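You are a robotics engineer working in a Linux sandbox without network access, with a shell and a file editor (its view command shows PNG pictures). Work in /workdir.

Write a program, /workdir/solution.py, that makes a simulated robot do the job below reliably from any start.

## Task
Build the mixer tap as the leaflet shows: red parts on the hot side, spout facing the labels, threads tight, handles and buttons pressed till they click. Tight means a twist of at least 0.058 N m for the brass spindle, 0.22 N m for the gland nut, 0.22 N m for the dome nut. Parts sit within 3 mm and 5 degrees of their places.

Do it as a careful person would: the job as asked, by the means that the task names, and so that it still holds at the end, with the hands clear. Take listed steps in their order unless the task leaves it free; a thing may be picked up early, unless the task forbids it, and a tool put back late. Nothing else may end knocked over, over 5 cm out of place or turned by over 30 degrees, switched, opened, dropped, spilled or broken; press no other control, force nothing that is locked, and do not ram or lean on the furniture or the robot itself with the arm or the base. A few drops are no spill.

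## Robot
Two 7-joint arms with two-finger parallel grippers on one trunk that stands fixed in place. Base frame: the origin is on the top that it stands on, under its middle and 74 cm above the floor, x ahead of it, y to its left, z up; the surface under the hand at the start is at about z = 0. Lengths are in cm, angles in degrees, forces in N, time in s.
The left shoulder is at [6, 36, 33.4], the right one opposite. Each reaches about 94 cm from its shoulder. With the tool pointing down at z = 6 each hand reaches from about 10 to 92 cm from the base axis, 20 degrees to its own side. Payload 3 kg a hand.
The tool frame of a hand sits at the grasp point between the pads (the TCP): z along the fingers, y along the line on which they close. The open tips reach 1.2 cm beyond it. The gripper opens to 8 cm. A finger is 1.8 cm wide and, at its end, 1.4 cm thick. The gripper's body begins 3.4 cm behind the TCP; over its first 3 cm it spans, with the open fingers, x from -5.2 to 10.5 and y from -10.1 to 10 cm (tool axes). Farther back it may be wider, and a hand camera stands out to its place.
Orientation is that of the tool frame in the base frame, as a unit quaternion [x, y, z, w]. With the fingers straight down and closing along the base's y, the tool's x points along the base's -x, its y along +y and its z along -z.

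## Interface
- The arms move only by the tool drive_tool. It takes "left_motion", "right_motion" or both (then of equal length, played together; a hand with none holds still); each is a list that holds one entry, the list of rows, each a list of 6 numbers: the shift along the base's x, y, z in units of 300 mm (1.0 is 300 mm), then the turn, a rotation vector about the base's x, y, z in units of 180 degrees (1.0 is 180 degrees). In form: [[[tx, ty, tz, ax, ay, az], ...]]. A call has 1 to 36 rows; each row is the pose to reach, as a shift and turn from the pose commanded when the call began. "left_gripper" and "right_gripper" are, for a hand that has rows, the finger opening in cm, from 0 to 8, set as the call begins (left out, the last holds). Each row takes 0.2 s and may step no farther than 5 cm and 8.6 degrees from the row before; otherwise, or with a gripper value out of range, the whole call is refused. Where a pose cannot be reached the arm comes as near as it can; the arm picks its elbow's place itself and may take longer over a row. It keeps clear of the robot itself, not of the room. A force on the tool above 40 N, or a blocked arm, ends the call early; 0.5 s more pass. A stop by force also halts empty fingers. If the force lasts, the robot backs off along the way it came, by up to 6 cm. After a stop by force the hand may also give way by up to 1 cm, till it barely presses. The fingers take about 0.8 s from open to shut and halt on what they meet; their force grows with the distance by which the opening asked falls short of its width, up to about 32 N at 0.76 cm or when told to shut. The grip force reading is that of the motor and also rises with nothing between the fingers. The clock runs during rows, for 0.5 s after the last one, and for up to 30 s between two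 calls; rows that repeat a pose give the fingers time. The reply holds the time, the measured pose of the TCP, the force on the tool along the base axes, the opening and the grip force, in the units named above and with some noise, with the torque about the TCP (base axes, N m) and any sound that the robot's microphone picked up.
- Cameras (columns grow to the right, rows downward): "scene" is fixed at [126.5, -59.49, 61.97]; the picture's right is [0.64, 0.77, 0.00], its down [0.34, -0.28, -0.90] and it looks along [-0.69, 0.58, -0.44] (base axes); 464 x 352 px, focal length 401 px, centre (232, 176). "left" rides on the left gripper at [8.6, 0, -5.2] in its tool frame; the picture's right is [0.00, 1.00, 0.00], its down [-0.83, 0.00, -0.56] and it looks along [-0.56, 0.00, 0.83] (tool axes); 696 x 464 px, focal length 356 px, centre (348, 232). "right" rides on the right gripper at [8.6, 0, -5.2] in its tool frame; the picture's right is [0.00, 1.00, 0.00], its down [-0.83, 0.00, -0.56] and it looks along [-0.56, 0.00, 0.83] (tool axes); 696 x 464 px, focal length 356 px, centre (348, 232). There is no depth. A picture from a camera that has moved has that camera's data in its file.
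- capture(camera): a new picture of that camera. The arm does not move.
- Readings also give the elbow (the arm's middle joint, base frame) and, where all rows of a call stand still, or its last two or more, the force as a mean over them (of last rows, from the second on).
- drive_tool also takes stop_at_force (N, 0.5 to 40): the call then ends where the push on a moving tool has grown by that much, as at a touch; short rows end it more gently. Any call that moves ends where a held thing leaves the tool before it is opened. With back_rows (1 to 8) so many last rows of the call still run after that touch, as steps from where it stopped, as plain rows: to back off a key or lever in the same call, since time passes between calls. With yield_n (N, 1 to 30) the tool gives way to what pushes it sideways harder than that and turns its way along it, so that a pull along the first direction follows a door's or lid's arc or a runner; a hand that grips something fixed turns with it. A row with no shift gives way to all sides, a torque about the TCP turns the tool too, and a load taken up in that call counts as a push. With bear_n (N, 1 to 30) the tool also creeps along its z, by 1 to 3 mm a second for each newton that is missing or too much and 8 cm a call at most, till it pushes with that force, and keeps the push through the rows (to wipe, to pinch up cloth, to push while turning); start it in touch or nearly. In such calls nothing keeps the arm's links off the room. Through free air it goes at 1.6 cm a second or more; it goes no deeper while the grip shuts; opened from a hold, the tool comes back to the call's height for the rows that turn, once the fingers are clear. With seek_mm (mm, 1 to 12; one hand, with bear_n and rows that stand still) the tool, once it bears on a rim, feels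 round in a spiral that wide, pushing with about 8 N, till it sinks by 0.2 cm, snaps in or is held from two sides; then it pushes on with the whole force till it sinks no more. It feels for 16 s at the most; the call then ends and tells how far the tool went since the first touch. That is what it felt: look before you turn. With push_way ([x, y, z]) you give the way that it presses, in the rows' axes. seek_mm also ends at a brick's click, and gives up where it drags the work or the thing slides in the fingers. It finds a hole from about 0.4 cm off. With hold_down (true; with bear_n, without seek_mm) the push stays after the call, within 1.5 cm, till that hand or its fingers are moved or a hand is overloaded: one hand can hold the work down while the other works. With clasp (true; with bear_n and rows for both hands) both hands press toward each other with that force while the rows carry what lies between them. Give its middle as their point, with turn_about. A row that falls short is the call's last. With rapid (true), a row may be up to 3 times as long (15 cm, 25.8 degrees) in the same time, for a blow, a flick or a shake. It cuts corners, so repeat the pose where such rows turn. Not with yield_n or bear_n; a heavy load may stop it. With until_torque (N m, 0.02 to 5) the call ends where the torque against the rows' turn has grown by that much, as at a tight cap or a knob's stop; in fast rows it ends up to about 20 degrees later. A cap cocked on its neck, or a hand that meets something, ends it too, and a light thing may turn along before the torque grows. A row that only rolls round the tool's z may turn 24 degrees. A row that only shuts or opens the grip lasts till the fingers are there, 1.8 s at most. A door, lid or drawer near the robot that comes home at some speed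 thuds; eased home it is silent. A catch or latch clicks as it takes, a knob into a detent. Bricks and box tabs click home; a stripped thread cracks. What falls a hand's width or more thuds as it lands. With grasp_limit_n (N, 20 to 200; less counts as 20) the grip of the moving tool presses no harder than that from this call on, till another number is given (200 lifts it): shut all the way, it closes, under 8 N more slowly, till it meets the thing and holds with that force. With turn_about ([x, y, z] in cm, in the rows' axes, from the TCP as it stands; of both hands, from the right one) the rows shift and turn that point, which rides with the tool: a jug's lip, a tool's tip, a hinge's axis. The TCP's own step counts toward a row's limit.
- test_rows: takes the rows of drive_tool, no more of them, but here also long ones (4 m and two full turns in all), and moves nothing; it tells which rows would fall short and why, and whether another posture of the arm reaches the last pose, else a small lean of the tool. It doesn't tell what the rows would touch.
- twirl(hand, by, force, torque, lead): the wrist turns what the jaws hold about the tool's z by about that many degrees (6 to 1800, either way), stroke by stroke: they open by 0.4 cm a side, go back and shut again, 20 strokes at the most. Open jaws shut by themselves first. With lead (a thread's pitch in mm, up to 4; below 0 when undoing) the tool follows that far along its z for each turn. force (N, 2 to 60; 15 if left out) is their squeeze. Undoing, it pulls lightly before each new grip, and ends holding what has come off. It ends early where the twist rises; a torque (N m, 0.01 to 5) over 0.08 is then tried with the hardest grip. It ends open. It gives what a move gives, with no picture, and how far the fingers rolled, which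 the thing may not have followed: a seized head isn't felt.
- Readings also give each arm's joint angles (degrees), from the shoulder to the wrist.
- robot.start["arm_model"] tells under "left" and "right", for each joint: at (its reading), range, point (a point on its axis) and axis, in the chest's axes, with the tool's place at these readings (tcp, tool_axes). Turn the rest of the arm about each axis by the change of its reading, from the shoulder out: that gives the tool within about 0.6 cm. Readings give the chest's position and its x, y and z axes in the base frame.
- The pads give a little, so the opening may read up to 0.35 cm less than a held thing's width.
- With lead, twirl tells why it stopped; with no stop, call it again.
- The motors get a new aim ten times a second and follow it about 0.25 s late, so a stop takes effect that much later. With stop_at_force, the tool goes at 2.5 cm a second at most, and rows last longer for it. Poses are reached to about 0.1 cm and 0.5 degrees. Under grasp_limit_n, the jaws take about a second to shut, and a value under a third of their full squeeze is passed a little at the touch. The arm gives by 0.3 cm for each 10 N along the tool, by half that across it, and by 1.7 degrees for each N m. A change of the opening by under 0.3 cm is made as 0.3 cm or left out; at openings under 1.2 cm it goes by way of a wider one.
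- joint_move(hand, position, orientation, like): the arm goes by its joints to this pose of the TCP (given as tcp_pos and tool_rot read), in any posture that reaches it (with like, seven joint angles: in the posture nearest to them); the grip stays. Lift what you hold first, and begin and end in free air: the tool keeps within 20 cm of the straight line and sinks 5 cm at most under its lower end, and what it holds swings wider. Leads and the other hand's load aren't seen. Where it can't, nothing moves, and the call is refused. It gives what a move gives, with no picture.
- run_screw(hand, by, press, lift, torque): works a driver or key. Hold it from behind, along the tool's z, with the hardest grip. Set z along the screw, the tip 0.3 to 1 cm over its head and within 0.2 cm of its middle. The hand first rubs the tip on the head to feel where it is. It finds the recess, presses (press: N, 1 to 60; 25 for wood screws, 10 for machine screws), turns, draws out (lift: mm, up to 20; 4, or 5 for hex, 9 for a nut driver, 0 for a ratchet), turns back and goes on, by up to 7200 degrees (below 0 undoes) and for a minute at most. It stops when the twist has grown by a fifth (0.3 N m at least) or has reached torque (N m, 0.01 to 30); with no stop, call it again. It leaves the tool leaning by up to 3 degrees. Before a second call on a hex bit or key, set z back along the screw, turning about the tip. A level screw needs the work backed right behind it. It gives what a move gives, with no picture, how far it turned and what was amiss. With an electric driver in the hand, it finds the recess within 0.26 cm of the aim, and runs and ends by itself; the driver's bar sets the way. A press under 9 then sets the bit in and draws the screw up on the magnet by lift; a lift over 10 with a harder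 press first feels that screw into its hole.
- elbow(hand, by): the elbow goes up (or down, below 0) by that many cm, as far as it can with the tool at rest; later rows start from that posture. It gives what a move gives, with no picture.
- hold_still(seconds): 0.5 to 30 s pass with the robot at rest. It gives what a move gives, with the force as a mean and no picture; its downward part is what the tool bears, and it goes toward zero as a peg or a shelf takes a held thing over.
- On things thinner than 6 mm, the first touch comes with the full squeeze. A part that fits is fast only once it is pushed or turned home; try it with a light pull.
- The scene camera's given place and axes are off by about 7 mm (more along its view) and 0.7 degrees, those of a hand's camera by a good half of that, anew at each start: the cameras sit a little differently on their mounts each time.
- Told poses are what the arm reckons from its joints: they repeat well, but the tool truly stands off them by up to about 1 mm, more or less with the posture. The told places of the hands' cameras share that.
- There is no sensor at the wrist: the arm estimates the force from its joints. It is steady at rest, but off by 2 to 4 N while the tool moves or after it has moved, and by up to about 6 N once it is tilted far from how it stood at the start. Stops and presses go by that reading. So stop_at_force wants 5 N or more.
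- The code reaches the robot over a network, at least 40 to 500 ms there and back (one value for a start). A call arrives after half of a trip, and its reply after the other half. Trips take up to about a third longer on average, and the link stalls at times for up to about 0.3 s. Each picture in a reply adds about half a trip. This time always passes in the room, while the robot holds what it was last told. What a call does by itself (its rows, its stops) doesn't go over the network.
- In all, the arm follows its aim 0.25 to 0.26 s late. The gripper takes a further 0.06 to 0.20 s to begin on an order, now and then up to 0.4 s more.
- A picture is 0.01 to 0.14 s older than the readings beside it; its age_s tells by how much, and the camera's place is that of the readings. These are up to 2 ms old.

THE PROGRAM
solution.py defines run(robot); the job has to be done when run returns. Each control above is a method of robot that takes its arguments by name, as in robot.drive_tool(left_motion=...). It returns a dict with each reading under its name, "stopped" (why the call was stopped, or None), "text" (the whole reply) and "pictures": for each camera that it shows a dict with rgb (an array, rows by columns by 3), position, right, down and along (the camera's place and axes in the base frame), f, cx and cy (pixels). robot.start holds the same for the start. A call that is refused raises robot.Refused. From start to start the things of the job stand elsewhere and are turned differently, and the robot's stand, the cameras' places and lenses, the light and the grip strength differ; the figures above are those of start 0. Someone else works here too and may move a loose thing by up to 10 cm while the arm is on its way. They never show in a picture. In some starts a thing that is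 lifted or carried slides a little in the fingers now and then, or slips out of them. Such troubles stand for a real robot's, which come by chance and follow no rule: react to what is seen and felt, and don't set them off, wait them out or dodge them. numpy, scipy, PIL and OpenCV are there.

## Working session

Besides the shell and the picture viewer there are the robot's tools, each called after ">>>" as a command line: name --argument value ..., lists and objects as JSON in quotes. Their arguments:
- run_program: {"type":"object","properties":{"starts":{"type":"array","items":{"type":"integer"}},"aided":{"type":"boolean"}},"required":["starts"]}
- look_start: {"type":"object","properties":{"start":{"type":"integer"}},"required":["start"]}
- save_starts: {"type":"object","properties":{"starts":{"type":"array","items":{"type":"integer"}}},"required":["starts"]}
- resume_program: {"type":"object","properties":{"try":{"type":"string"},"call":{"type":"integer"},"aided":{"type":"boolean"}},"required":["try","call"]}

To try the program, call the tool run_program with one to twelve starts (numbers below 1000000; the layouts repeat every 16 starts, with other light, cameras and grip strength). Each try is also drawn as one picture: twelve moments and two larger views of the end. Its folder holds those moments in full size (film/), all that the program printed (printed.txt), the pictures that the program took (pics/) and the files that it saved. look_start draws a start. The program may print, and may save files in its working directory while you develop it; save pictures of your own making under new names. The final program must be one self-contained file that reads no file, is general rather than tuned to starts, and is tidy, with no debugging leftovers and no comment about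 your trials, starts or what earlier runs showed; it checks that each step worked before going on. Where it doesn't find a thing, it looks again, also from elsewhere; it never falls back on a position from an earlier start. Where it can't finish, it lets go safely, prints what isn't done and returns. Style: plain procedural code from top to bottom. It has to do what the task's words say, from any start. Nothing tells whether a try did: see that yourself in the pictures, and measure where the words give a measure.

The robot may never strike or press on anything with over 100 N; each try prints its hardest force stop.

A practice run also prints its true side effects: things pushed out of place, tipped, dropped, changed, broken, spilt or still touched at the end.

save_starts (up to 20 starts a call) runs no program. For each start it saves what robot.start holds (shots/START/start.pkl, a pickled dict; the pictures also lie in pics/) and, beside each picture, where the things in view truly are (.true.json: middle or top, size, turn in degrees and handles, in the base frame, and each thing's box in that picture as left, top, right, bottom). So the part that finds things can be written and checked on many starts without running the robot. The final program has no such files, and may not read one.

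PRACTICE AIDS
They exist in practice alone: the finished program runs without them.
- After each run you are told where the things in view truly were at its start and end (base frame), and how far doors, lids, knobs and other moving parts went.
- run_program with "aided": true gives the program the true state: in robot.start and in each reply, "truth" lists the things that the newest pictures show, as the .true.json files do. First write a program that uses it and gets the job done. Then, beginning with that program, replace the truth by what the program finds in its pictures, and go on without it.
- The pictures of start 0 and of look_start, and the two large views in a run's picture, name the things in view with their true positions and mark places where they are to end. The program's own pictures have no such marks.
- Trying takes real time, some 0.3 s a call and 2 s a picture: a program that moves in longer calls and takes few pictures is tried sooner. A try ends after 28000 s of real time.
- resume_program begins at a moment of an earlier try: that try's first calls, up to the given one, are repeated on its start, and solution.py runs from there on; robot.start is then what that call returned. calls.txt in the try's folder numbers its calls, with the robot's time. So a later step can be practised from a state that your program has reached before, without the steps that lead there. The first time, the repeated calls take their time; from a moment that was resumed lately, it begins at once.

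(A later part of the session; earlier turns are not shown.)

>>> run_program --starts '[64,65,66,67,68,70,73,75,76,77,78,79]' --aided true

```text
start 64: the program ran to its end; ended at 2152 s after 908 calls; force stops 0; side effects: none; picture: runs/026_start64/film.png
truly, at the start (base frame, cm): red jumper valve middle [59.3, 18.1, 2.5], turned -21.0 degrees; brass washer middle [67.0, -28.5, 2.2], turned 90.0 degrees; cone packing middle [59.5, -35.0, 2.3], turned 90.0 degrees; black jumper valve middle [53.9, -28.5, 2.5], turned 155.0 degrees; brass washer middle [67.0, 26.5, 2.2], turned 90.0 degrees; cone packing middle [59.5, 33.0, 2.3], turned 90.0 degrees; spout seal middle [67.0, -35.0, 2.2], turned 90.0 degrees; swivel spout middle [65.7, 0.1, 2.9], turned -105.0 degrees; brass spindle middle [43.5, -34.1, 1.7], turned 168.0 degrees; gland nut middle [54.5, -34.5, 2.0], turned -150.0 degrees; fluted handle middle [64.0, -23.3, 2.6], turned 96.0 degrees; red index button middle [71.4, 19.7, 1.7], turned 177.0 degrees; brass spindle middle [65.6, 9.6, 1.7], turned 110.0 degrees; gland nut middle [51.3, 19.6, 2.0], turned 91.0 degrees; fluted handle middle [34.9, 25.2, 1.7], turned -141.0 degrees; blue index button middle [47.4, -27.7, 1.7], turned 146.0 degrees
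truly, at the end (base frame, cm): spout seal middle [50.5, -1.0, 6.0], turned -170.0 degrees; swivel spout middle [56.9, -0.8, 8.2], turned 92.0 degrees; brass spindle middle [50.4, 9.1, 9.1], turned -48.0 degrees; gland nut middle [50.4, -11.2, 8.1], turned -167.0 degrees; fluted handle middle [64.0, -23.3, 2.6], turned 96.0 degrees; red index button middle [71.4, 19.7, 1.7], turned 177.0 degrees; brass spindle middle [50.4, -11.2, 9.1], turned -66.0 degrees; gland nut middle [50.4, 9.1, 8.1], turned 51.0 degrees; fluted handle middle [34.9, 25.2, 1.7], turned -141.0 degrees; blue index button middle [47.4, -27.7, 1.7], turned 146.0 degrees; dome nut middle [57.2, -10.0, 2.7], turned -168.0 degrees; yellow t-shirt middle [35.0, 63.1, 0.2], its own corners (two of the hem, then the upper outer ends) [[18.3, 40.0, 0.2], [51.6, 40.0, 0.2], [60.2, 74.6, 0.3], [9.7, 74.6, 0.3]], the middle of its top edge [35.0, 83.4, 0.2], 100% lying open
Stopped: no dome nut could be taken up. Not done: dome nut (post), handle (hot), handle (cold), red button (hot), blue button (cold).
troubles 8 ['#300 the seal did not come free', '#387 the dome nut is not at its site', '#570 the right hand did not get to its place']
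end t2152 calls 908 cpu 388 real 3225 fitted 12

start 65: the program ran to its end; ended at 1451 s after 522 calls; force stops 1, the hardest at 40 N; side effects: none; picture: runs/026_start65/film.png
truly, at the start (base frame, cm): red jumper valve middle [70.3, 5.9, 2.5], turned 110.0 degrees; brass washer middle [67.0, -28.5, 2.2], turned 90.0 degrees; cone packing middle [59.5, -35.0, 2.3], turned 90.0 degrees; black jumper valve middle [70.9, -25.2, 2.5], turned -85.0 degrees; brass washer middle [67.0, 26.5, 2.2], turned 90.0 degrees; cone packing middle [59.5, 33.0, 2.3], turned 90.0 degrees; spout seal middle [67.0, -35.0, 2.2], turned 90.0 degrees; swivel spout middle [69.1, -5.9, 2.9], turned 3.0 degrees; brass spindle middle [40.9, -35.7, 1.7], turned 24.0 degrees; gland nut middle [54.5, -30.4, 2.0], turned 84.0 degrees; fluted handle middle [47.2, -37.7, 2.6], turned -100.0 degrees; red index button middle [63.9, 13.4, 1.7], turned -96.0 degrees; brass spindle middle [42.6, 17.2, 1.7], turned -174.0 degrees; gland nut middle [48.8, 24.7, 2.0], turned 10.0 degrees; fluted handle middle [35.3, 29.0, 1.7], turned 38.0 degrees; blue index button middle [48.7, -28.4, 1.7], turned -151.0 degrees
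truly, at the end (base frame, cm): spout seal middle [50.5, -0.9, 5.9], turned 122.0 degrees; swivel spout middle [56.9, -0.9, 8.4], turned 90.0 degrees; gland nut middle [50.5, -11.1, 8.1], turned 71.0 degrees; fluted handle middle [50.5, -11.1, 11.6], turned -100.0 degrees; red index button middle [50.5, -11.1, 13.5], turned -80.0 degrees; gland nut middle [50.5, 9.2, 8.1], turned -16.0 degrees; fluted handle middle [50.5, 9.2, 11.6], turned 40.0 degrees; blue index button middle [50.5, 9.2, 13.5], turned -149.0 degrees; dome nut middle [50.5, -0.9, 10.9], turned 81.0 degrees; yellow t-shirt middle [35.0, 63.1, 0.2], its own corners (two of the hem, then the upper outer ends) [[18.3, 40.0, 0.2], [51.6, 40.0, 0.2], [60.2, 74.6, 0.3], [9.7, 74.6, 0.3]], the middle of its top edge [35.0, 83.4, 0.2], 100% lying open
troubles 1 ['#301 the seal slipped in the fingers']
end t1451 calls 522 cpu 147 real 2990 fitted 17

start 66: the program ran to its end; ended at 1489 s after 536 calls; force stops 0; side effects: none; picture: runs/026_start66/film.png
truly, at the start (base frame, cm): red jumper valve middle [40.6, 15.4, 2.5], turned -17.0 degrees; brass washer middle [67.0, -33.5, 2.2], turned 90.0 degrees; cone packing middle [59.5, -40.0, 2.3], turned 90.0 degrees; black jumper valve middle [58.4, -35.6, 2.5], turned 86.0 degrees; brass washer middle [67.0, 21.5, 2.2], turned 90.0 degrees; cone packing middle [59.5, 28.0, 2.3], turned 90.0 degrees; spout seal middle [67.0, -40.0, 2.2], turned 90.0 degrees; swivel spout middle [60.7, -13.9, 2.9], turned -167.0 degrees; brass spindle middle [53.1, -38.1, 1.7], turned -156.0 degrees; gland nut middle [49.0, -29.3, 2.0], turned -33.0 degrees; fluted handle middle [42.3, -38.0, 2.6], turned -135.0 degrees; brass spindle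 middle [59.1, 7.6, 1.7], turned -113.0 degrees; gland nut middle [53.8, 12.9, 2.0], turned 98.0 degrees; fluted handle middle [42.0, 24.2, 2.6], turned 125.0 degrees; blue index button middle [56.6, -27.7, 1.7], turned -166.0 degrees; dome nut middle [50.0, 25.6, 1.9], turned 62.0 degrees
truly, at the end (base frame, cm): spout seal middle [52.0, -9.4, 5.2], turned -41.0 degrees; swivel spout middle [56.9, -5.8, 7.7], turned 92.0 degrees; brass spindle middle [50.4, -16.1, 9.1], turned -51.0 degrees; gland nut middle [50.4, -16.1, 8.1], turned -65.0 degrees; fluted handle middle [42.3, -37.9, 2.6], turned -135.0 degrees; red index button middle [42.2, 1.6, 1.7], turned 8.0 degrees; brass spindle middle [50.4, 4.2, 9.1], turned -47.0 degrees; gland nut middle [50.4, 4.2, 8.1], turned 162.0 degrees; fluted handle middle [42.0, 24.3, 2.6], turned 125.0 degrees; blue index button middle [56.6, -27.7, 1.7], turned -166.0 degrees; dome nut middle [50.0, 25.6, 1.9], turned 62.0 degrees; mixer body middle [50.4, -5.9, 5.9], turned 90.0 degrees; tap board middle [55.5, -6.0, 1.6], turned 90.0 degrees; tap leaflet middle [21.1, -7.3, 13.3], turned 93.0 degrees; yellow t-shirt middle [35.0, 58.1, 0.2], its own corners (two of the hem, then the upper outer ends) [[18.3, 35.0, 0.2], [51.6, 35.0, 0.2], [60.2, 69.6, 0.3], [9.7, 69.6, 0.3]], the middle of its top edge [35.0, 78.4, 0.2], 100% lying open
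dev cap
troubles 5 ['#302 the seal did not come free', '#315 the seal did not come free', '#328 the seal did not come free']
end t1488 calls 536 cpu 830 real 3600 fitted 11

start 67: the program ran to its end; ended at 1501 s after 772 calls; force stops 0; side effects: none; picture: runs/026_start67/film.png
truly, at the start (base frame, cm): red jumper valve middle [42.7, 17.4, 2.5], turned -104.0 degrees; brass washer middle [67.0, -33.5, 2.2], turned 90.0 degrees; cone packing middle [59.5, -40.0, 2.3], turned 90.0 degrees; black jumper valve middle [52.2, -32.8, 2.5], turned 167.0 degrees; brass washer middle [67.0, 21.5, 2.2], turned 90.0 degrees; cone packing middle [59.5, 28.0, 2.3], turned 90.0 degrees; spout seal middle [67.0, -40.0, 2.2], turned 90.0 degrees; swivel spout middle [68.4, -19.4, 2.5], turned 73.0 degrees; brass spindle middle [40.4, -33.7, 1.7], turned 26.0 degrees; gland nut middle [49.0, -28.0, 2.0], turned -2.0 degrees; fluted handle middle [53.6, -38.6, 2.6], turned -114.0 degrees; red index button middle [51.5, 21.0, 1.7], turned -92.0 degrees; brass spindle middle [49.8, 13.0, 1.7], turned 140.0 degrees; gland nut middle [64.9, 5.7, 2.0], turned 102.0 degrees; fluted handle middle [40.4, 1.9, 2.6], turned -46.0 degrees; blue index button middle [46.9, -35.3, 1.7], turned -134.0 degrees
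truly, at the end (base frame, cm): cone packing middle [59.5, -40.0, 2.3], turned 90.0 degrees; cone packing middle [59.5, 28.0, 2.3], turned 90.0 degrees; spout seal middle [67.0, -40.0, 2.2], turned 90.0 degrees; swivel spout middle [68.4, -19.4, 2.5], turned 73.0 degrees; brass spindle middle [50.5, -16.1, 9.1], turned -65.0 degrees; gland nut middle [49.0, -28.0, 2.0], turned -2.0 degrees; fluted handle middle [53.6, -38.6, 2.6], turned -114.0 degrees; red index button middle [51.5, 21.0, 1.7], turned -92.0 degrees; brass spindle middle [50.4, 4.2, 9.1], turned -64.0 degrees; gland nut middle [64.9, 5.7, 2.0], turned 102.0 degrees; fluted handle middle [40.4, 1.9, 2.6], turned -46.0 degrees; blue index button middle [46.9, -35.3, 1.7], turned -134.0 degrees; dome nut middle [69.5, 32.7, 1.7], turned 132.0 degrees; yellow t-shirt middle [35.0, 58.1, 0.2], its own corners (two of the hem, then the upper outer ends) [[18.3, 35.0, 0.2], [51.6, 35.0, 0.2], [60.2, 69.6, 0.3], [9.7, 69.6, 0.3]], the middle of its top edge [35.0, 78.4, 0.2], 100% lying open
Stopped: the left hand did not get to its place. Not done: washer (cold), packing (hot), packing (cold), gland nut (hot), gland nut (cold), seal (post), spout (post), dome nut (post), handle (hot), handle (cold), red button (hot), blue button (cold).
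troubles 4 ['#183 the washer slipped in the fingers', '#460 no washer could be taken up', '#715 no washer could be taken up']
end t1501 calls 772 cpu 368 real 2214 fitted 5

start 68: the program did not end by itself; ended at 35 s after 33 calls; force stops 0; side effects: none; picture: runs/026_start68/film.png
truly, at the start (base frame, cm): brass washer middle [67.0, -38.5, 2.2], turned 90.0 degrees; cone packing middle [59.5, -45.0, 2.3], turned 90.0 degrees; black jumper valve middle [63.1, -39.8, 2.5], turned -85.0 degrees; brass washer middle [67.0, 16.5, 2.2], turned 90.0 degrees; cone packing middle [59.5, 23.0, 2.3], turned 90.0 degrees; spout seal middle [67.0, -45.0, 2.2], turned 90.0 degrees; swivel spout middle [69.4, -21.6, 2.4], turned -120.0 degrees; brass spindle middle [72.0, -36.4, 1.3], turned 91.0 degrees; gland nut middle [63.8, -32.0, 2.0], turned -30.0 degrees; fluted handle middle [53.6, -42.9, 2.6], turned -96.0 degrees; brass spindle middle [62.6, 7.4, 1.7], turned 115.0 degrees; gland nut middle [69.8, 1.0, 2.0], turned -10.0 degrees; fluted handle middle [47.1, 24.4, 2.6], turned 46.0 degrees; blue index button middle [44.5, -48.9, 1.7], turned 120.0 degrees; dome nut middle [67.6, 27.9, 1.6], turned -89.0 degrees; mixer body middle [50.5, -11.0, 5.9], turned 90.0 degrees
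truly, at the end (base frame, cm): red jumper valve middle [45.2, 8.8, 2.5], turned -135.0 degrees; cone packing middle [59.5, -45.0, 2.3], turned 90.0 degrees; black jumper valve middle [63.1, -39.8, 2.5], turned -85.0 degrees; cone packing middle [59.5, 23.0, 2.3], turned 90.0 degrees; spout seal middle [67.0, -45.0, 2.2], turned 90.0 degrees; swivel spout middle [69.4, -21.6, 2.4], turned -120.0 degrees; brass spindle middle [72.0, -36.4, 1.3], turned 91.0 degrees; gland nut middle [63.8, -32.0, 2.0], turned -30.0 degrees; fluted handle middle [53.6, -42.9, 2.6], turned -96.0 degrees; red index button middle [40.6, 5.8, 1.7], turned -154.0 degrees; brass spindle middle [62.6, 7.4, 1.7], turned 115.0 degrees; gland nut middle [69.8, 1.0, 2.0], turned -10.0 degrees; fluted handle middle [47.1, 24.4, 2.6], turned 46.0 degrees; blue index button middle [44.5, -48.9, 1.7], turned 120.0 degrees; dome nut middle [67.6, 27.9, 1.6], turned -89.0 degrees; mixer body middle [50.5, -11.0, 5.9], turned 90.0 degrees

start 70: the program ran to its end; ended at 1548 s after 542 calls; force stops 0; side effects: none; picture: runs/026_start70/film.png
truly, at the start (base frame, cm): red jumper valve middle [52.0, 13.1, 2.5], turned 168.0 degrees; brass washer middle [67.0, -33.5, 2.2], turned 90.0 degrees; cone packing middle [59.5, -40.0, 2.3], turned 90.0 degrees; black jumper valve middle [67.0, -27.0, 2.5], turned 90.0 degrees; brass washer middle [67.0, 21.5, 2.2], turned 90.0 degrees; cone packing middle [59.5, 28.0, 2.3], turned 90.0 degrees; spout seal middle [67.0, -40.0, 2.2], turned 90.0 degrees; swivel spout middle [72.0, -11.1, 2.5], turned 29.0 degrees; brass spindle middle [47.8, -28.2, 1.7], turned 64.0 degrees; gland nut middle [61.5, -33.0, 2.0], turned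 76.0 degrees; fluted handle middle [48.6, -37.1, 2.6], turned -80.0 degrees; brass spindle middle [71.8, 18.0, 1.4], turned 110.0 degrees; gland nut middle [50.6, 20.8, 2.0], turned 97.0 degrees; fluted handle middle [46.3, 28.2, 2.6], turned 5.0 degrees; blue index button middle [47.2, -43.0, 1.7], turned 130.0 degrees; dome nut middle [72.3, 9.3, 1.6], turned 125.0 degrees
truly, at the end (base frame, cm): spout seal middle [50.6, -6.0, 5.9], turned -101.0 degrees; swivel spout middle [57.0, -5.9, 8.4], turned 90.0 degrees; gland nut middle [50.5, -16.1, 8.1], turned 66.0 degrees; fluted handle middle [50.5, -16.1, 11.6], turned -112.0 degrees; red index button middle [50.5, -16.1, 13.5], turned -123.0 degrees; gland nut middle [50.6, 4.2, 8.1], turned 86.0 degrees; fluted handle middle [50.6, 4.2, 11.6], turned 3.0 degrees; dome nut middle [50.6, -6.0, 10.9], turned -75.0 degrees; yellow t-shirt middle [35.0, 58.1, 0.2], its own corners (two of the hem, then the upper outer ends) [[18.3, 35.0, 0.2], [51.6, 35.0, 0.2], [60.2, 69.6, 0.3], [9.8, 69.6, 0.3]], the middle of its top edge [35.0, 78.4, 0.2], 100% lying open
troubles 2 ['#302 the seal did not come free', '#315 the seal did not come free']
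end t1548 calls 542 cpu 144 real 3168 fitted 17

start 73: the program ran to its end; ended at 1462 s after 538 calls; force stops 2, the hardest at 48 N; side effects: none; picture: runs/026_start73/film.png
truly, at the start (base frame, cm): red jumper valve middle [52.9, 12.2, 2.5], turned -30.0 degrees; brass washer middle [67.0, -33.5, 2.2], turned 90.0 degrees; cone packing middle [59.5, -40.0, 2.3], turned 90.0 degrees; black jumper valve middle [60.3, -34.4, 2.5], turned -121.0 degrees; brass washer middle [67.0, 21.5, 2.2], turned 90.0 degrees; cone packing middle [59.5, 28.0, 2.3], turned 90.0 degrees; spout seal middle [67.0, -40.0, 2.2], turned 90.0 degrees; swivel spout middle [69.0, -12.2, 2.4], turned -132.0 degrees; brass spindle middle [47.8, -42.4, 1.7], turned -145.0 degrees; gland nut middle [40.6, -33.6, 2.0], turned -135.0 degrees; fluted handle middle [48.1, -30.0, 2.6], turned 68.0 degrees; red index button middle [58.4, 8.4, 1.7], turned -101.0 degrees; brass spindle middle [45.2, 20.9, 1.7], turned 41.0 degrees; gland nut middle [69.3, 4.4, 2.0], turned -104.0 degrees; fluted handle middle [41.1, 30.7, 2.6], turned -35.0 degrees; blue index button middle [55.9, -35.3, 1.7], turned 91.0 degrees
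truly, at the end (base frame, cm): spout seal middle [50.5, -6.0, 5.9], turned 140.0 degrees; swivel spout middle [56.9, -5.7, 8.4], turned 92.0 degrees; gland nut middle [50.5, -16.1, 8.1], turned -146.0 degrees; fluted handle middle [50.5, -16.1, 11.6], turned 76.0 degrees; red index button middle [50.5, -16.1, 13.5], turned -84.0 degrees; gland nut middle [50.5, 4.2, 8.1], turned -116.0 degrees; fluted handle middle [50.5, 4.2, 11.6], turned -34.0 degrees; blue index button middle [50.5, 4.2, 13.5], turned 91.0 degrees; dome nut middle [50.5, -6.0, 10.9], turned 161.0 degrees; yellow t-shirt middle [35.0, 58.1, 0.2], its own corners (two of the hem, then the upper outer ends) [[18.3, 35.0, 0.2], [51.6, 35.0, 0.2], [60.2, 69.6, 0.3], [9.7, 69.6, 0.3]], the middle of its top edge [35.0, 78.4, 0.2], 100% lying open
troubles 1 ['#436 the handle slipped in the fingers']
end t1462 calls 538 cpu 98 real 3012 fitted 17

start 75: the program ran to its end; ended at 1064 s after 396 calls; force stops 0; side effects: none; picture: runs/026_start75/film.png
truly, at the start (base frame, cm): red jumper valve middle [60.0, 10.8, 2.5], turned -55.0 degrees; brass washer middle [67.0, -28.5, 2.2], turned 90.0 degrees; cone packing middle [59.5, -35.0, 2.3], turned 90.0 degrees; black jumper valve middle [42.9, -36.1, 2.5], turned -104.0 degrees; brass washer middle [67.0, 26.5, 2.2], turned 90.0 degrees; cone packing middle [59.5, 33.0, 2.3], turned 90.0 degrees; spout seal middle [67.0, -35.0, 2.2], turned 90.0 degrees; swivel spout middle [65.8, -12.0, 2.5], turned 93.0 degrees; brass spindle middle [48.8, -25.7, 1.7], turned -117.0 degrees; gland nut middle [50.4, -33.9, 2.0], turned 8.0 degrees; fluted handle middle [41.3, -23.7, 2.6], turned -70.0 degrees; red index button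 middle [63.9, 15.7, 1.7], turned -101.0 degrees; gland nut middle [54.0, 21.7, 2.0], turned -138.0 degrees; fluted handle middle [49.2, 35.7, 2.6], turned 176.0 degrees; blue index button middle [56.8, -29.7, 1.7], turned -160.0 degrees; dome nut middle [64.8, 35.0, 1.9], turned -169.0 degrees
truly, at the end (base frame, cm): brass washer middle [50.4, 9.1, 8.0], turned 97.0 degrees; cone packing middle [50.4, 9.1, 8.5], turned 87.0 degrees; spout seal middle [66.9, -35.1, 2.2], turned 103.0 degrees; swivel spout middle [65.7, -12.1, 2.5], turned 93.0 degrees; brass spindle middle [50.3, -11.3, 9.1], turned -48.0 degrees; gland nut middle [50.3, -11.3, 8.1], turned -5.0 degrees; fluted handle middle [41.2, -23.8, 2.6], turned -71.0 degrees; red index button middle [63.9, 15.5, 1.7], turned -102.0 degrees; brass spindle middle [50.4, 9.0, 9.1], turned -68.0 degrees; gland nut middle [50.4, 9.0, 8.1], turned -165.0 degrees; fluted handle middle [49.3, 35.6, 2.6], turned 176.0 degrees; blue index button middle [56.6, -29.8, 1.7], turned -161.0 degrees; dome nut middle [64.9, 34.8, 1.9], turned -169.0 degrees; yellow t-shirt middle [35.0, 63.1, 0.2], its own corners (two of the hem, then the upper outer ends) [[18.3, 40.0, 0.2], [51.6, 40.0, 0.2], [60.2, 74.6, 0.3], [9.7, 74.6, 0.3]], the middle of its top edge [35.0, 83.4, 0.2], 100% lying open
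Stopped: the seal did not come free. Not done: seal (post), spout (post), dome nut (post), handle (hot), handle (cold), red button (hot), blue button (cold).
troubles 8 ['#306 the seal did not come free', '#318 the seal did not come free', '#331 the seal did not come free']
end t1064 calls 396 cpu 74 real 2086 fitted 10

start 76: the program ran to its end; ended at 1707 s after 651 calls; force stops 1, the hardest at 40 N; side effects: none; picture: runs/026_start76/film.png
truly, at the start (base frame, cm): red jumper valve middle [66.1, 9.1, 2.5], turned 64.0 degrees; brass washer middle [67.0, -33.5, 2.2], turned 90.0 degrees; cone packing middle [59.5, -40.0, 2.3], turned 90.0 degrees; black jumper valve middle [63.2, -31.9, 2.5], turned 108.0 degrees; brass washer middle [67.0, 21.5, 2.2], turned 90.0 degrees; cone packing middle [59.5, 28.0, 2.3], turned 90.0 degrees; spout seal middle [67.0, -40.0, 2.2], turned 90.0 degrees; swivel spout middle [66.6, -6.0, 2.9], turned -130.0 degrees; brass spindle middle [62.9, -43.1, 1.7], turned -90.0 degrees; gland nut middle [65.6, -26.1, 2.0], turned 72.0 degrees; fluted handle middle [48.3, -26.7, 2.6], turned -13.0 degrees; brass spindle middle [40.9, 13.0, 1.7], turned -54.0 degrees; gland nut middle [66.0, 15.9, 2.0], turned 175.0 degrees; fluted handle middle [38.8, 31.8, 2.2], turned -87.0 degrees; blue index button middle [48.2, -42.6, 1.7], turned 114.0 degrees; dome nut middle [72.4, 28.0, 1.6], turned 1.0 degrees
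truly, at the end (base frame, cm): spout seal middle [50.5, -6.0, 5.9], turned -97.0 degrees; swivel spout middle [56.8, -5.9, 8.4], turned 91.0 degrees; gland nut middle [50.4, -16.1, 8.1], turned 60.0 degrees; fluted handle middle [50.4, -16.1, 11.6], turned -60.0 degrees; red index button middle [50.4, -16.1, 13.5], turned -143.0 degrees; gland nut middle [50.4, 4.2, 8.1], turned 169.0 degrees; fluted handle middle [50.4, 4.2, 11.6], turned -79.0 degrees; dome nut middle [50.4, -6.0, 10.9], turned -176.0 degrees; yellow t-shirt middle [35.0, 58.1, 0.2], its own corners (two of the hem, then the upper outer ends) [[18.3, 35.0, 0.2], [51.6, 35.0, 0.2], [60.2, 69.6, 0.3], [9.7, 69.6, 0.3]], the middle of its top edge [35.0, 78.4, 0.2], 100% lying open; tap leaflet middle [23.1, -15.5, 13.3], turned 92.0 degrees
troubles 7 ['#272 the gland nut slipped in the fingers', '#332 the seal did not come free', '#344 the seal did not come free']
end t1707 calls 651 cpu 133 real 3353 fitted 17

start 77: the program ran to its end; ended at 944 s after 380 calls; force stops 0; side effects: none; picture: runs/026_start77/film.png
truly, at the start (base frame, cm): red jumper valve middle [67.0, 6.8, 2.5], turned 147.0 degrees; brass washer middle [67.0, -38.5, 2.2], turned 90.0 degrees; cone packing middle [59.5, -45.0, 2.3], turned 90.0 degrees; black jumper valve middle [54.1, -43.5, 2.5], turned -73.0 degrees; brass washer middle [67.0, 16.5, 2.2], turned 90.0 degrees; cone packing middle [59.5, 23.0, 2.3], turned 90.0 degrees; spout seal middle [67.0, -45.0, 2.2], turned 90.0 degrees; swivel spout middle [69.1, -12.4, 2.7], turned -46.0 degrees; brass spindle middle [42.4, -33.4, 1.7], turned 156.0 degrees; gland nut middle [53.0, -34.6, 2.0], turned -113.0 degrees; fluted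 handle middle [41.7, -44.6, 2.6], turned 102.0 degrees; red index button middle [71.1, 13.5, 1.7], turned -131.0 degrees; brass spindle middle [43.2, 4.6, 1.7], turned 165.0 degrees; gland nut middle [41.8, -9.1, 2.0], turned -171.0 degrees; fluted handle middle [34.8, 15.9, 1.7], turned -45.0 degrees; blue index button middle [52.9, -52.6, 0.8], turned 92.0 degrees
truly, at the end (base frame, cm): brass washer middle [50.6, -21.2, 8.0], turned 134.0 degrees; cone packing middle [50.6, -21.1, 8.5], turned 91.0 degrees; spout seal middle [67.0, -45.0, 2.2], turned 90.0 degrees; swivel spout middle [68.8, -12.0, 2.4], turned -46.0 degrees; brass spindle middle [50.5, -21.1, 9.1], turned -47.0 degrees; gland nut middle [53.0, -34.6, 2.0], turned -113.0 degrees; fluted handle middle [41.7, -44.6, 2.6], turned 102.0 degrees; gland nut middle [41.8, -9.1, 2.0], turned -171.0 degrees; fluted handle middle [34.8, 15.9, 1.7], turned -45.0 degrees; blue index button middle [52.9, -52.6, 0.8], turned 92.0 degrees; dome nut middle [54.7, 24.5, 1.9], turned 59.0 degrees; yellow t-shirt middle [35.0, 53.1, 0.2], its own corners (two of the hem, then the upper outer ends) [[18.3, 30.0, 0.2], [51.6, 30.0, 0.2], [60.2, 64.6, 0.3], [9.7, 64.6, 0.3]], the middle of its top edge [35.0, 73.4, 0.2], 100% lying open; tap leaflet middle [23.2, -17.8, 13.3], turned 94.0 degrees
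Stopped: the fingers met something beside the packing. Not done: packing (cold), gland nut (hot), gland nut (cold), seal (post), spout (post), dome nut (post), handle (hot), handle (cold), red button (hot), blue button (cold).
troubles 9 ['#147 the fingers met something beside the spindle', '#277 the packing is not on its seat', '#287 the packing did not come free']
end t944 calls 380 cpu 108 real 1631 fitted 7

start 78: the program ran to its end; ended at 1483 s after 528 calls; force stops 0; side effects: none; picture: runs/026_start78/film.png
truly, at the start (base frame, cm): red jumper valve middle [48.4, 13.9, 2.5], turned 0.0 degrees; brass washer middle [67.0, -33.5, 2.2], turned 90.0 degrees; cone packing middle [59.5, -40.0, 2.3], turned 90.0 degrees; black jumper valve middle [63.4, -35.3, 2.5], turned -170.0 degrees; brass washer middle [67.0, 21.5, 2.2], turned 90.0 degrees; cone packing middle [59.5, 28.0, 2.3], turned 90.0 degrees; spout seal middle [67.0, -40.0, 2.2], turned 90.0 degrees; swivel spout middle [66.3, -4.9, 2.9], turned -79.0 degrees; brass spindle middle [44.1, -42.1, 1.7], turned -12.0 degrees; gland nut middle [40.7, -28.8, 2.0], turned -152.0 degrees; fluted handle middle [54.2, -27.2, 2.6], turned -143.0 degrees; red index button middle [69.8, 13.9, 1.7], turned 84.0 degrees; gland nut middle [46.0, 21.9, 2.0], turned -2.0 degrees; fluted handle middle [34.9, 21.6, 1.7], turned -121.0 degrees; blue index button middle [56.8, -34.4, 1.7], turned -122.0 degrees; dome nut middle [65.1, 29.0, 1.9], turned 63.0 degrees
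truly, at the end (base frame, cm): spout seal middle [50.6, -5.9, 5.9], turned 152.0 degrees; swivel spout middle [56.9, -5.7, 8.4], turned 91.0 degrees; gland nut middle [50.6, -16.1, 8.1], turned -179.0 degrees; fluted handle middle [50.6, -16.1, 11.6], turned -128.0 degrees; red index button middle [50.6, -16.1, 13.5], turned 84.0 degrees; gland nut middle [50.4, 4.2, 8.1], turned -13.0 degrees; fluted handle middle [50.4, 4.2, 11.5], turned -122.0 degrees; blue index button middle [50.4, 4.2, 13.4], turned -122.0 degrees; dome nut middle [50.5, -5.9, 10.9], turned -159.0 degrees; yellow t-shirt middle [35.0, 58.1, 0.2], its own corners (two of the hem, then the upper outer ends) [[18.3, 35.0, 0.2], [51.6, 35.0, 0.2], [60.2, 69.6, 0.3], [9.7, 69.6, 0.3]], the middle of its top edge [35.0, 78.4, 0.2], 100% lying open
troubles 1 ['#366 the jaws missed the dome nut']
end t1483 calls 528 cpu 98 real 2887 fitted 17

start 79: the program ran to its end; ended at 1578 s after 521 calls; force stops 1, the hardest at 40 N; side effects: none; picture: runs/026_start79/film.png
truly, at the start (base frame, cm): brass washer middle [67.0, -33.5, 2.2], turned 90.0 degrees; cone packing middle [59.5, -40.0, 2.3], turned 90.0 degrees; black jumper valve middle [54.8, -27.8, 2.5], turned 37.0 degrees; brass washer middle [67.0, 21.5, 2.2], turned 90.0 degrees; cone packing middle [59.5, 28.0, 2.3], turned 90.0 degrees; spout seal middle [67.0, -40.0, 2.2], turned 90.0 degrees; swivel spout middle [69.8, -7.0, 3.1], turned -160.0 degrees; brass spindle middle [53.5, -34.3, 1.7], turned -143.0 degrees; gland nut middle [44.4, -31.5, 2.0], turned -3.0 degrees; fluted handle middle [43.3, -38.5, 2.6], turned -44.0 degrees; red index button middle [52.4, 18.9, 1.7], turned 8.0 degrees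; brass spindle middle [45.9, 17.9, 1.7], turned -77.0 degrees; gland nut middle [62.8, 6.7, 2.0], turned -130.0 degrees; fluted handle middle [45.2, 28.9, 2.6], turned -23.0 degrees; blue index button middle [54.3, -40.3, 1.7], turned 90.0 degrees; dome nut middle [54.5, 30.3, 1.9], turned -112.0 degrees
truly, at the end (base frame, cm): spout seal middle [50.5, -5.9, 5.9], turned 171.0 degrees; swivel spout middle [56.9, -6.0, 8.4], turned 90.0 degrees; gland nut middle [50.5, -16.1, 8.1], turned 42.0 degrees; fluted handle middle [50.5, -16.1, 11.6], turned -47.0 degrees; red index button middle [50.5, -16.1, 13.5], turned 19.0 degrees; gland nut middle [50.5, 4.2, 8.1], turned -139.0 degrees; fluted handle middle [50.5, 4.2, 11.6], turned -24.0 degrees; dome nut middle [50.5, -6.0, 10.9], turned 23.0 degrees; yellow t-shirt middle [35.0, 58.1, 0.2], its own corners (two of the hem, then the upper outer ends) [[18.3, 35.0, 0.2], [51.6, 35.0, 0.2], [60.2, 69.6, 0.3], [9.7, 69.6, 0.3]], the middle of its top edge [35.0, 78.4, 0.2], 100% lying open
troubles 1 ['#270 the jaws missed the gland nut']
end t1578 calls 521 cpu 109 real 3155 fitted 17
```

```bash
cd /workdir; ls runs/026_start68; tail -5 runs/026_start68/calls.txt; cat runs/026_start68/printed.txt; free -m; cat dev/L.py; python dev/L.py 026_75 296 335
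```

```text
calls.txt
film
film.png
pics
printed.txt
solution.py
29 30.5 s capture
30 32.4 s drive_tool
31 32.5 s capture
32 34.7 s drive_tool
33 34.9 s capture
               total        used        free      shared  buff/cache   available
Mem:            3984         357        3529          13         331        3627
Swap:              0           0           0
"""L.py RUN [from to]: high-level lines, or all lines between two call numbers"""
import sys,re,glob
f=glob.glob('/workdir/runs/'+sys.argv[1].replace('_','_start')+'/log.txt')[0]
a,b=(int(sys.argv[2]),int(sys.argv[3])) if len(sys.argv)>3 else (None,None)
n=0
for l in open(f):
    l=l.rstrip(); m=re.match(r'    #(\d+) ',l)
    if m: n=int(m.group(1))
    if a is None and (m or l.startswith('FOUND')): continue
    if a is not None and not a<=n<=b: continue
    l=re.sub(r'stopped in row (\d+) \(\w+ hand\): the force on the tool changed.*',r'STOP\1',l)
    l=re.sub(r'(left|right)_gripper','g',l).replace('grasp_limit_n=200 ','').replace('grasp_limit_n','lim').replace('stop_at_force','saf').replace('drive ','').replace('-0.,','0,').replace('-0.]','0]').replace('.,',',').replace('.]',']').replace('fingers rolled: ','rolled ').replace('stopped: the twist at the wrist rose to the torque asked for','TORQUE').replace('TRUE-mine','T-m')
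    l=re.sub(r'\s*,\s*',',',l); l=re.sub(r' +',' ',l).replace('[ ','[').replace(' ]',']').replace(' yaw ',' y').replace(' lean ',' l').replace(' F [',' F[').replace(' gap ',' gap')
    print(l.strip()[:200])
#296 t906 r g=8.0 [67.22,-33.96,11.03] y-90 l0 F[-2,2,-2] gap7.99
#298 t909 r g=8.0 [66.21,-34.98,11.04] y-0 l0 F[-2,2,-2] gap7.99
LOCATE #299 True seal [66.97,-35.02,1.95] tilt 0 hd -167 sc 0.95 T-m [0.03,0.02,0.0] tilt 0
#300 t912 r g=4.6 [66.95,-35.03,5.43] y0 l0 F[-2,1,-1] gap4.55
#301 t914 r saf=6 [66.98,-35.02,2.47] y0 l0 F[-1,2,-2] gap4.55
#302 t915 r lim=20 g=0.0 [66.97,-35.01,2.47] y0 l0 F[-1,2,-2] gap3.50
#303 t917 r saf=10 [66.96,-35.03,2.82] y0 l0 F[-1,2,-2] gap2.87 STOP3
#304 t917 r saf=15 [66.97,-35.03,2.82] y0 l0 F[-6,2,7] gap2.87
#305 t919 r g=3.7 [66.96,-35.03,2.81] y0 l0 F[-1,2,-2] gap3.70
#306 t920 r g=4.9 [66.96,-35.03,2.81] y0 l0 F[-1,2,-2] gap4.88
!! TROUBLE fit_part the seal did not come free
#307 t921 r g=6.08 [66.96,-35.03,2.81] y0 l0 F[-1,2,-2] gap6.07
#308 t922 r [66.92,-35.05,6.46] y0 l0 F[-1,2,-2] gap6.07
#309 t926 r g=8.0 [66.96,-34.1,11.34] y-90 l0 F[-1,3,-2] gap7.99
#311 t929 r g=8.0 [66.07,-35.,11.37] y-0 l0 F[0,3,-2] gap7.99
LOCATE #312 True seal [66.98,-35.01,1.92] tilt 0 hd 117 sc 1.00 T-m [0.02,0.01,0.03] tilt 0
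#313 t931 r g=4.6 [66.99,-34.99,5.42] y-0 l0 F[-1,2,-1] gap4.59
#314 t933 r saf=6 [67.01,-35.01,2.46] y-0 l0 F[0,2,0] gap4.59
#315 t935 r lim=20 g=0.0 [67.02,-35.01,2.47] y-0 l0 F[0,2,0] gap3.50
#316 t936 r saf=10 [66.97,-35.,3.01] y0 l0 F[-2,1,-1] gap3.20 STOP4
#317 t937 r saf=15 [66.98,-35.01,2.98] y-0 l1 F[-8,1,12] gap3.50
#318 t939 r g=4.7 [66.99,-35.02,2.97] y-0 l1 F[-1,2,-1] gap4.72
!! TROUBLE fit_part the seal did not come free
#319 t940 r g=5.92 [66.99,-35.02,2.97] y-0 l1 F[-1,2,-1] gap5.91
#320 t942 r [67.04,-35.1,6.43] y-0 l1 F[-2,2,-2] gap5.91
#321 t945 r g=8.0 [66.89,-34.03,11.54] y-90 l0 F[-1,2,-2] gap7.99
#323 t948 r g=8.0 [66.06,-34.99,11.6] y0 l0 F[0,3,-2] gap7.99
LOCATE #324 True seal [66.95,-35.04,1.95] tilt 0 hd 128 sc 0.97 T-m [-0.05,0.04,0.0] tilt 0
#325 t950 r g=4.6 [66.91,-34.97,5.41] y0 l0 F[-1,3,-2] gap4.59
#326 t952 r saf=6 [66.93,-34.98,2.4] y0 l0 F[-1,2,0] gap4.59
#327 t954 r lim=20 g=0.0 [66.93,-34.98,2.41] y0 l0 F[-1,2,0] gap3.53
#328 t955 r saf=10 [67.02,-34.89,3.18] y0 l1 F[-4,3,5] gap2.48 STOP3
#329 t956 r saf=15 [66.99,-35.01,3.24] y0 l0 F[-1,0,-1] gap2.31 STOP2
#330 t958 r g=3.7 [66.99,-35.1,3.22] y0 l0 F[-2,2,-1] gap3.70
#331 t959 r g=4.9 [67.,-35.1,3.22] y0 l0 F[-2,2,-1] gap4.88
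!! TROUBLE fit_part the seal did not come free
#332 t960 r g=6.08 [67.,-35.11,3.21] y0 l0 F[-2,2,-1] gap6.11
#333 t962 r [66.9,-34.97,7.15] y0 l0 F[-2,2,-3] gap6.11
#334 t965 r g=8.0 [66.93,-33.95,11.82] y-90 l0 F[-1,2,-1] gap7.99
```

```bash
cd /workdir; for r in 65 73 78 79; do echo == $r; grep -A12 'LOCATE.* seal' runs/026_start$r/log.txt | cut -c1-210 | head -24; done
```

```text
== 65
  LOCATE #296 True seal [66.96, -34.93, 1.93] tilt 0 hd 102 sc 0.99 TRUE-mine [0.04, -0.07, 0.02] tilt 0
    #297 t913 drive r right_gripper=4.6 [ 66.93,-34.99,  5.46] yaw 0 lean 0 F [1.,0.,0.] gap 4.60 
    #298 t915 drive r stop_at_force=6 [ 66.98,-34.93,  2.37] yaw 0 lean 0 F [-1., 1.,-0.] gap 4.60 
    #299 t916 drive r grasp_limit_n=20 right_gripper=0.0 [ 66.98,-34.93,  2.39] yaw 0 lean 0 F [-1., 1., 0.] gap 3.52 
    #300 t918 drive r stop_at_force=10 [ 66.95,-34.93,  4.79] yaw 0 lean 0 F [-0., 1.,-0.] gap 1.77 
  PICK right fit cost 6 gap 1.77 [0.02,0.  ,1.2 ] [ 0.,-0.,-1.]
    #301 t920 drive r  [ 60.73,-22.04, 14.81] yaw 17 lean 0 F [-2., 1., 0.] gap 0.00 heard: thud | stopped in row 9 (right hand): the held thing left the tool; the commanded pose is now the measured one
!! TROUBLE fit_part the seal slipped in the fingers
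    #302 t921 drive r grasp_limit_n=20 right_gripper=0.0 [ 60.73,-22.04, 14.81] yaw 17 lean 0 F [-1., 2.,-0.] gap 0.00 
    #303 t922 drive r grasp_limit_n=200 right_gripper=1.2 [ 60.73,-22.05, 14.8 ] yaw 17 lean 0 F [-1., 2.,-0.] gap 1.20 
    #304 t924 drive r  [ 60.75,-22.02, 18.84] yaw 17 lean 0 F [-0., 1.,-1.] gap 1.20 
    #305 t926 drive r  [ 45.93,-47.07, 29.96] yaw 0 lean 0 F [ 1., 0.,-0.] gap 1.20 
    #306 t928 drive l+r left_gripper=8.0 right_gripper=8.0 [44.25,10.93,21.83] yaw -0 lean 34 F [-1., 0., 0.] gap 7.96 
--
  LOCATE #328 True seal [62.68, -26.33, 0.87] tilt 0 hd -132 sc 0.93 TRUE-mine [0.02, 0.03, 0.08] tilt 0
    #329 t950 drive r right_gripper=4.6 [ 62.73,-26.28,  5.15] yaw -0 lean 0 F [-1., 0.,-0.] gap 4.58 
    #330 t952 drive r stop_at_force=6 [ 62.75,-26.31,  2.14] yaw -0 lean 0 F [0.,0.,1.] gap 4.58 stopped in row 9 (right hand): the force on the tool passed its limit at 40 N (the readings are from after the st
    #331 t954 drive r stop_at_force=6 [ 62.79,-26.29,  2.13] yaw -0 lean 0 F [0.,0.,2.] gap 4.58 stopped in row 1 (right hand): the force on the tool changed by as much as was asked; the commanded pose now lies
    #332 t956 drive r grasp_limit_n=20 right_gripper=0.0 [ 62.79,-26.29,  2.15] yaw -0 lean 0 F [ 1.,-0., 1.] gap 1.77 
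    #333 t957 drive r stop_at_force=10 [ 62.73,-26.28,  4.47] yaw -0 lean 0 F [0.,0.,1.] gap 1.76 
  PICK right fit cost 6 gap 1.76 [0.11,0.  ,1.28] [ 0.,-0.,-1.]
    #334 t961 drive r  [50.57,-0.82,13.27] yaw 45 lean 0 F [ 0., 1.,-0.] gap 1.76 
  INHAND #335 0. [0.11,0.  ,1.28] [ 0.,-0.,-1.] seal [50.49, -0.9, 11.99] tilt 0 hd 176 sc 0.93 TRUE-mine [0.01, 0.0, 0.06] tilt 0
    #336 t962 drive r  [50.57,-0.85,12.79] yaw 45 lean 0 F [ 0., 0.,-0.] gap 1.76 
== 73
  LOCATE #291 True seal [67.01, -39.88, 1.92] tilt 0 hd 78 sc 0.94 TRUE-mine [-0.01, -0.12, 0.03] tilt 0
    #292 t890 drive r right_gripper=4.6 [ 67.03,-39.91,  5.51] yaw -0 lean 0 F [-0., 2., 2.] gap 4.58 
    #293 t892 drive r stop_at_force=6 [ 66.99,-39.84,  2.43] yaw -0 lean 0 F [-1., 1., 3.] gap 4.58 
    #294 t894 drive r grasp_limit_n=20 right_gripper=0.0 [ 66.99,-39.85,  2.43] yaw -0 lean 0 F [-1., 1., 3.] gap 3.50 
    #295 t896 drive r stop_at_force=10 [ 67.02,-39.83,  4.88] yaw -0 lean 0 F [-0., 2., 0.] gap 1.90 
  PICK right fit cost 6 gap 1.90 [-0.02, 0.  , 1.2 ] [-0.,-0.,-1.]
    #296 t900 drive r  [50.41,-5.98,13.11] yaw 45 lean 0 F [1.,2.,3.] gap 1.88 
  INHAND #297 0. [-0.02, 0.  , 1.2 ] [-0.,-0.,-1.] seal [50.43, -5.96, 11.91] tilt 0 hd -157 sc 0.94 TRUE-mine [-0.03, -0.04, 0.14] tilt 0
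    #298 t901 drive r  [50.49,-5.94,12.73] yaw 45 lean 0 F [-0., 2., 2.] gap 1.88 
    #299 t903 drive r stop_at_force=6 [50.43,-5.96,11.89] yaw 45 lean 0 F [-1., 2., 2.] gap 1.88 stopped in row 6 (right hand): the force on the tool changed by as much as was asked; the commanded pose now lies
    #300 t904 drive r stop_at_force=6 [50.46,-5.98,11.88] yaw 45 lean 0 F [-1., 2., 2.] gap 1.88 stopped in row 2 (right hand): the force on the tool changed by as much as was asked; the commanded pose now lies
    #301 t905 drive r  [50.47,-6.  ,11.99] yaw 45 lean 0 F [-1., 2., 1.] gap 1.88 
    #302 t906 drive r grasp_limit_n=200 right_gripper=3.7 [50.47,-6.  ,11.98] yaw 45 lean 0 F [-1., 2., 2.] gap 3.69 
== 78
  LOCATE #297 True seal [67.0, -39.88, 1.94] tilt 0 hd 145 sc 1.00 TRUE-mine [0.0, -0.12, 0.01] tilt 0
    #298 t931 drive r right_gripper=4.6 [ 67.03,-39.9 ,  5.52] yaw 0 lean 0 F [-1., 0., 0.] gap 4.60 
    #299 t933 drive r stop_at_force=6 [ 67.03,-39.88,  2.45] yaw -0 lean 0 F [-2., 0., 0.] gap 4.60 
    #300 t934 drive r grasp_limit_n=20 right_gripper=0.0 [ 67.03,-39.89,  2.47] yaw -0 lean 0 F [-2., 0., 0.] gap 3.51 
    #301 t936 drive r stop_at_force=10 [ 66.96,-39.89,  4.82] yaw -0 lean 0 F [-0., 0.,-1.] gap 1.87 
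  PICK right fit cost 6 gap 1.87 [ 0.04,-0.  , 1.2 ] [-0., 0.,-1.]
    #302 t940 drive r  [50.49,-5.97,13.23] yaw 45 lean 0 F [-1., 1., 1.] gap 1.87 
  INHAND #303 0. [ 0.04,-0.  , 1.2 ] [-0., 0.,-1.] seal [50.46, -5.99, 12.03] tilt 0 hd -16 sc 1.00 TRUE-mine [0.04, -0.01, 0.02] tilt 0
    #304 t942 drive r  [50.51,-5.95,12.79] yaw 45 lean 0 F [-1., 0., 0.] gap 1.87 
    #305 t944 drive r stop_at_force=6 [50.53,-5.95,12.  ] yaw 45 lean 0 F [-1., 1., 1.] gap 1.87 stopped in row 6 (right hand): the force on the tool changed by as much as was asked; the commanded pose now lies
    #306 t945 drive r stop_at_force=6 [50.54,-5.95,12.  ] yaw 45 lean 0 F [-1., 0., 1.] gap 1.87 stopped in row 3 (right hand): the force on the tool changed by as much as was asked; the commanded pose now lies
    #307 t946 drive r  [50.53,-5.94,12.09] yaw 45 lean 0 F [-1., 0., 0.] gap 1.87 
    #308 t947 drive r grasp_limit_n=200 right_gripper=3.7 [50.53,-5.94,12.09] yaw 45 lean 0 F [-1., 0., 0.] gap 3.65 
== 79
  LOCATE #326 True seal [67.04, -39.84, 1.95] tilt 0 hd 89 sc 0.88 TRUE-mine [-0.04, -0.16, 0.0] tilt 0
    #327 t1033 drive r right_gripper=4.6 [ 67.01,-39.83,  5.43] yaw -0 lean 0 F [-1., 1., 4.] gap 4.60 
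    #328 t1036 drive r stop_at_force=6 [ 67.02,-39.84,  2.37] yaw -0 lean 0 F [-2., 1., 1.] gap 4.60 
    #329 t1037 drive r grasp_limit_n=20 right_gripper=0.0 [ 66.99,-39.83,  2.4 ] yaw -0 lean 0 F [-0., 2., 2.] gap 3.53 
    #330 t1039 drive r stop_at_force=10 [ 67.01,-39.96,  3.36] yaw -0 lean 0 F [ 1.,-2.,-0.] gap 2.09 stopped in row 3 (right hand): the held thing left the tool; the commanded pose is now the measured one
    #331 t1040 drive r stop_at_force=10 [ 67.03,-39.85,  4.82] yaw -0 lean 0 F [0.,0.,1.] gap 1.75 
  PICK right fit cost 6 gap 1.75 [-0.05,-0.  , 1.2 ] [-0., 0.,-1.]
    #332 t1045 drive r  [50.35,-5.99,13.09] yaw 45 lean 0 F [-0., 0., 3.] gap 1.75 
  INHAND #333 0. [-0.05,-0.  , 1.2 ] [-0., 0.,-1.] seal [50.39, -5.95, 11.89] tilt 0 hd -124 sc 0.88 TRUE-mine [0.01, -0.05, 0.06] tilt 0
    #334 t1046 drive r  [50.35,-5.99,12.69] yaw 45 lean 0 F [-1., 0., 3.] gap 1.75 
    #335 t1049 drive r stop_at_force=6 [50.47,-5.96,11.95] yaw 45 lean 0 F [1.,1.,3.] gap 1.79 stopped in row 6 (right hand): the force on the tool changed by as much as was asked; the commanded pose now lies o
    #336 t1050 drive r stop_at_force=6 [50.47,-5.96,11.95] yaw 45 lean 0 F [1.,0.,4.] gap 1.79 stopped in row 3 (right hand): the force on the tool changed by as much as was asked; the commanded pose now lies o
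    #337 t1051 drive r  [50.42,-6.05,12.06] yaw 45 lean 0 F [0.,0.,2.] gap 1.79 
```

```bash
cd /workdir; cat dev/x3.py | head -70; for r in runs/025_*; do echo == $r; cut -c1-170 $r/printed.txt | head -30; done
```

```text
LOG = []
def say(*a):
    LOG.append(' '.join(x if isinstance(x, str) else np.array2string(np.asarray(x, float), precision=2, suppress_small=True, separator=',') for x in a))
def tru(robot, name, near):
    t = robot.capture(camera='right')['truth']; t = t['things'] if isinstance(t, dict) else t
    return min((q for q in t if name in q['name']), key=lambda q: np.linalg.norm(np.subtract(q['centre'], near)), default=dict(centre=[0, 0, 0], tilt=-1))
def run(robot):
    try: go(robot)
    finally: open('log.txt', 'w').write('\n'.join(LOG) + '\n')
def go(robot):
    add_shapes(); note(robot.start); h = 'right'
    for k in SIDE: resync(k)
    t = robot.start['truth']; t = t['things'] if isinstance(t, dict) else t
    b = next(q for q in t if 'seal' in q['name']); Y0 = b['centre'][1] + 34
    rng = np.random.default_rng(int(robot.start['pictures']['scene']['rgb'].sum()))
    move(robot, 'left', [50, 40, 35])
    G = lambda: now[h + '_grasp_force']
    def over(p, grip=None):
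        play(robot, {h: route(h, [(aim[h][0] * [1, 1, 0] + UP * 14, None)] * 2 + [(p * [1, 1, 0] + UP * 14, down(0))] * 2 + [(p + UP * 4, down(0))], 3.5)}, {h: grip})
    def up(z, step, **o):
        n = 0
        while n < 3 and not move(robot, h, aim[h][0] * [1, 1, 0] + UP * z, step=step, **o): n += 1
        return n
    def seen(name):
        q = tru(robot, name, tcp(h)); return np.subtract(q['centre'], tcp(h)), q['tilt'], np.array(q['centre'])
    s = np.array([67, Y0 - 34, 1.95]); over(s, 4.6)
    V = [(z, lim, step) for z in (2.35, 2.55, 2.75) for lim, step in ((20, 0.4), (200, 0.4), (20, 2.0))]
    order = [V[k] for k in rng.permutation(len(V))] + [V[k] for k in rng.permutation(len(V))][:4] + [(2.5, 20, 0.4)]
    for k, (z, lim, step) in enumerate(order):
        advance(robot, h, s * [1, 1, 0] + UP * z, step=0.5); g0 = jaws(robot, h, 0, lim); f0 = G()
        n = up(z + 2.4, step, **(dict(stop_at_force=15) if step < 1 else {}))
        d, tilt, c = seen('seal')
        say('A z %.2f lim %d step %.1f: g0 %.2f/%.0fN gap %.2f/%.1fN below %.2f tilt %d stops %d' % (z, lim, step, g0, f0, gap(h), G(), -d[2], tilt, n), d[:2])
        if k == len(order) - 1: break
        if d[2] > -1.6:
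            move(robot, h, s + UP * (1.2 - d[2]), step=0.5); jaws(robot, h, 3.1); d2 = seen('seal')[0]
            say('O gap %.2f/%.1fN slid %.2f' % (gap(h), G(), d[2] - d2[2]))
            advance(robot, h, s + UP * (0.3 - d[2]), step=0.5)
        jaws(robot, h, 4.6); d, tilt, c = seen('seal')
        if tilt > 20 or np.linalg.norm((c - s)[:2]) > 0.5: say('off the stand', c); return
    if d[2] < -1.6: return
    P = np.array([50.5, Y0, 0]); body.update(left=(P, np.eye(3)), right=(P, np.eye(3)))
    up(15, 3); move(robot, h, P + UP * 15, down(45), step=3.5)
    for k in range(5):
        off = turn(UP, rng.uniform(0, 360))[:, 0] * 0.15
        move(robot, h, P + off + UP * 12.8, step=1); advance(robot, h, P + off + UP * 10); z0 = tcp(h)[2]; d0 = seen('seal')[0]
        shift(robot, h, UP * 0.1); jaws(robot, h, 4.7); d, tilt, c = seen('seal')
        say('R touch %.2f below %.2f -> z %.2f tilt %d off' % (z0, -d0[2], c[2], tilt), (c - P)[:2])
        if np.linalg.norm((c - P)[:2]) > 1 or c[2] < 9 or k == 4: break
        move(robot, h, P + UP * (c[2] + 0.1), step=1); jaws(robot, h, 0, 20); up(13, 0.4, stop_at_force=15)
        if gap(h) < 1: say('lost'); return
    part = dict(kind='seal', p=P + UP * 9.5, R=np.eye(3), state='felt'); parts.append(part); leaflet.update(foot=np.array([20., 0, 0]), R=np.eye(3))
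    if c[2] > 6.5: say('home', str(slide_home(robot, h, part, 'post')), seen('seal')[2])
== runs/025_start49
== runs/025_start50
== runs/025_start52
== runs/025_start53
== runs/025_start55
```

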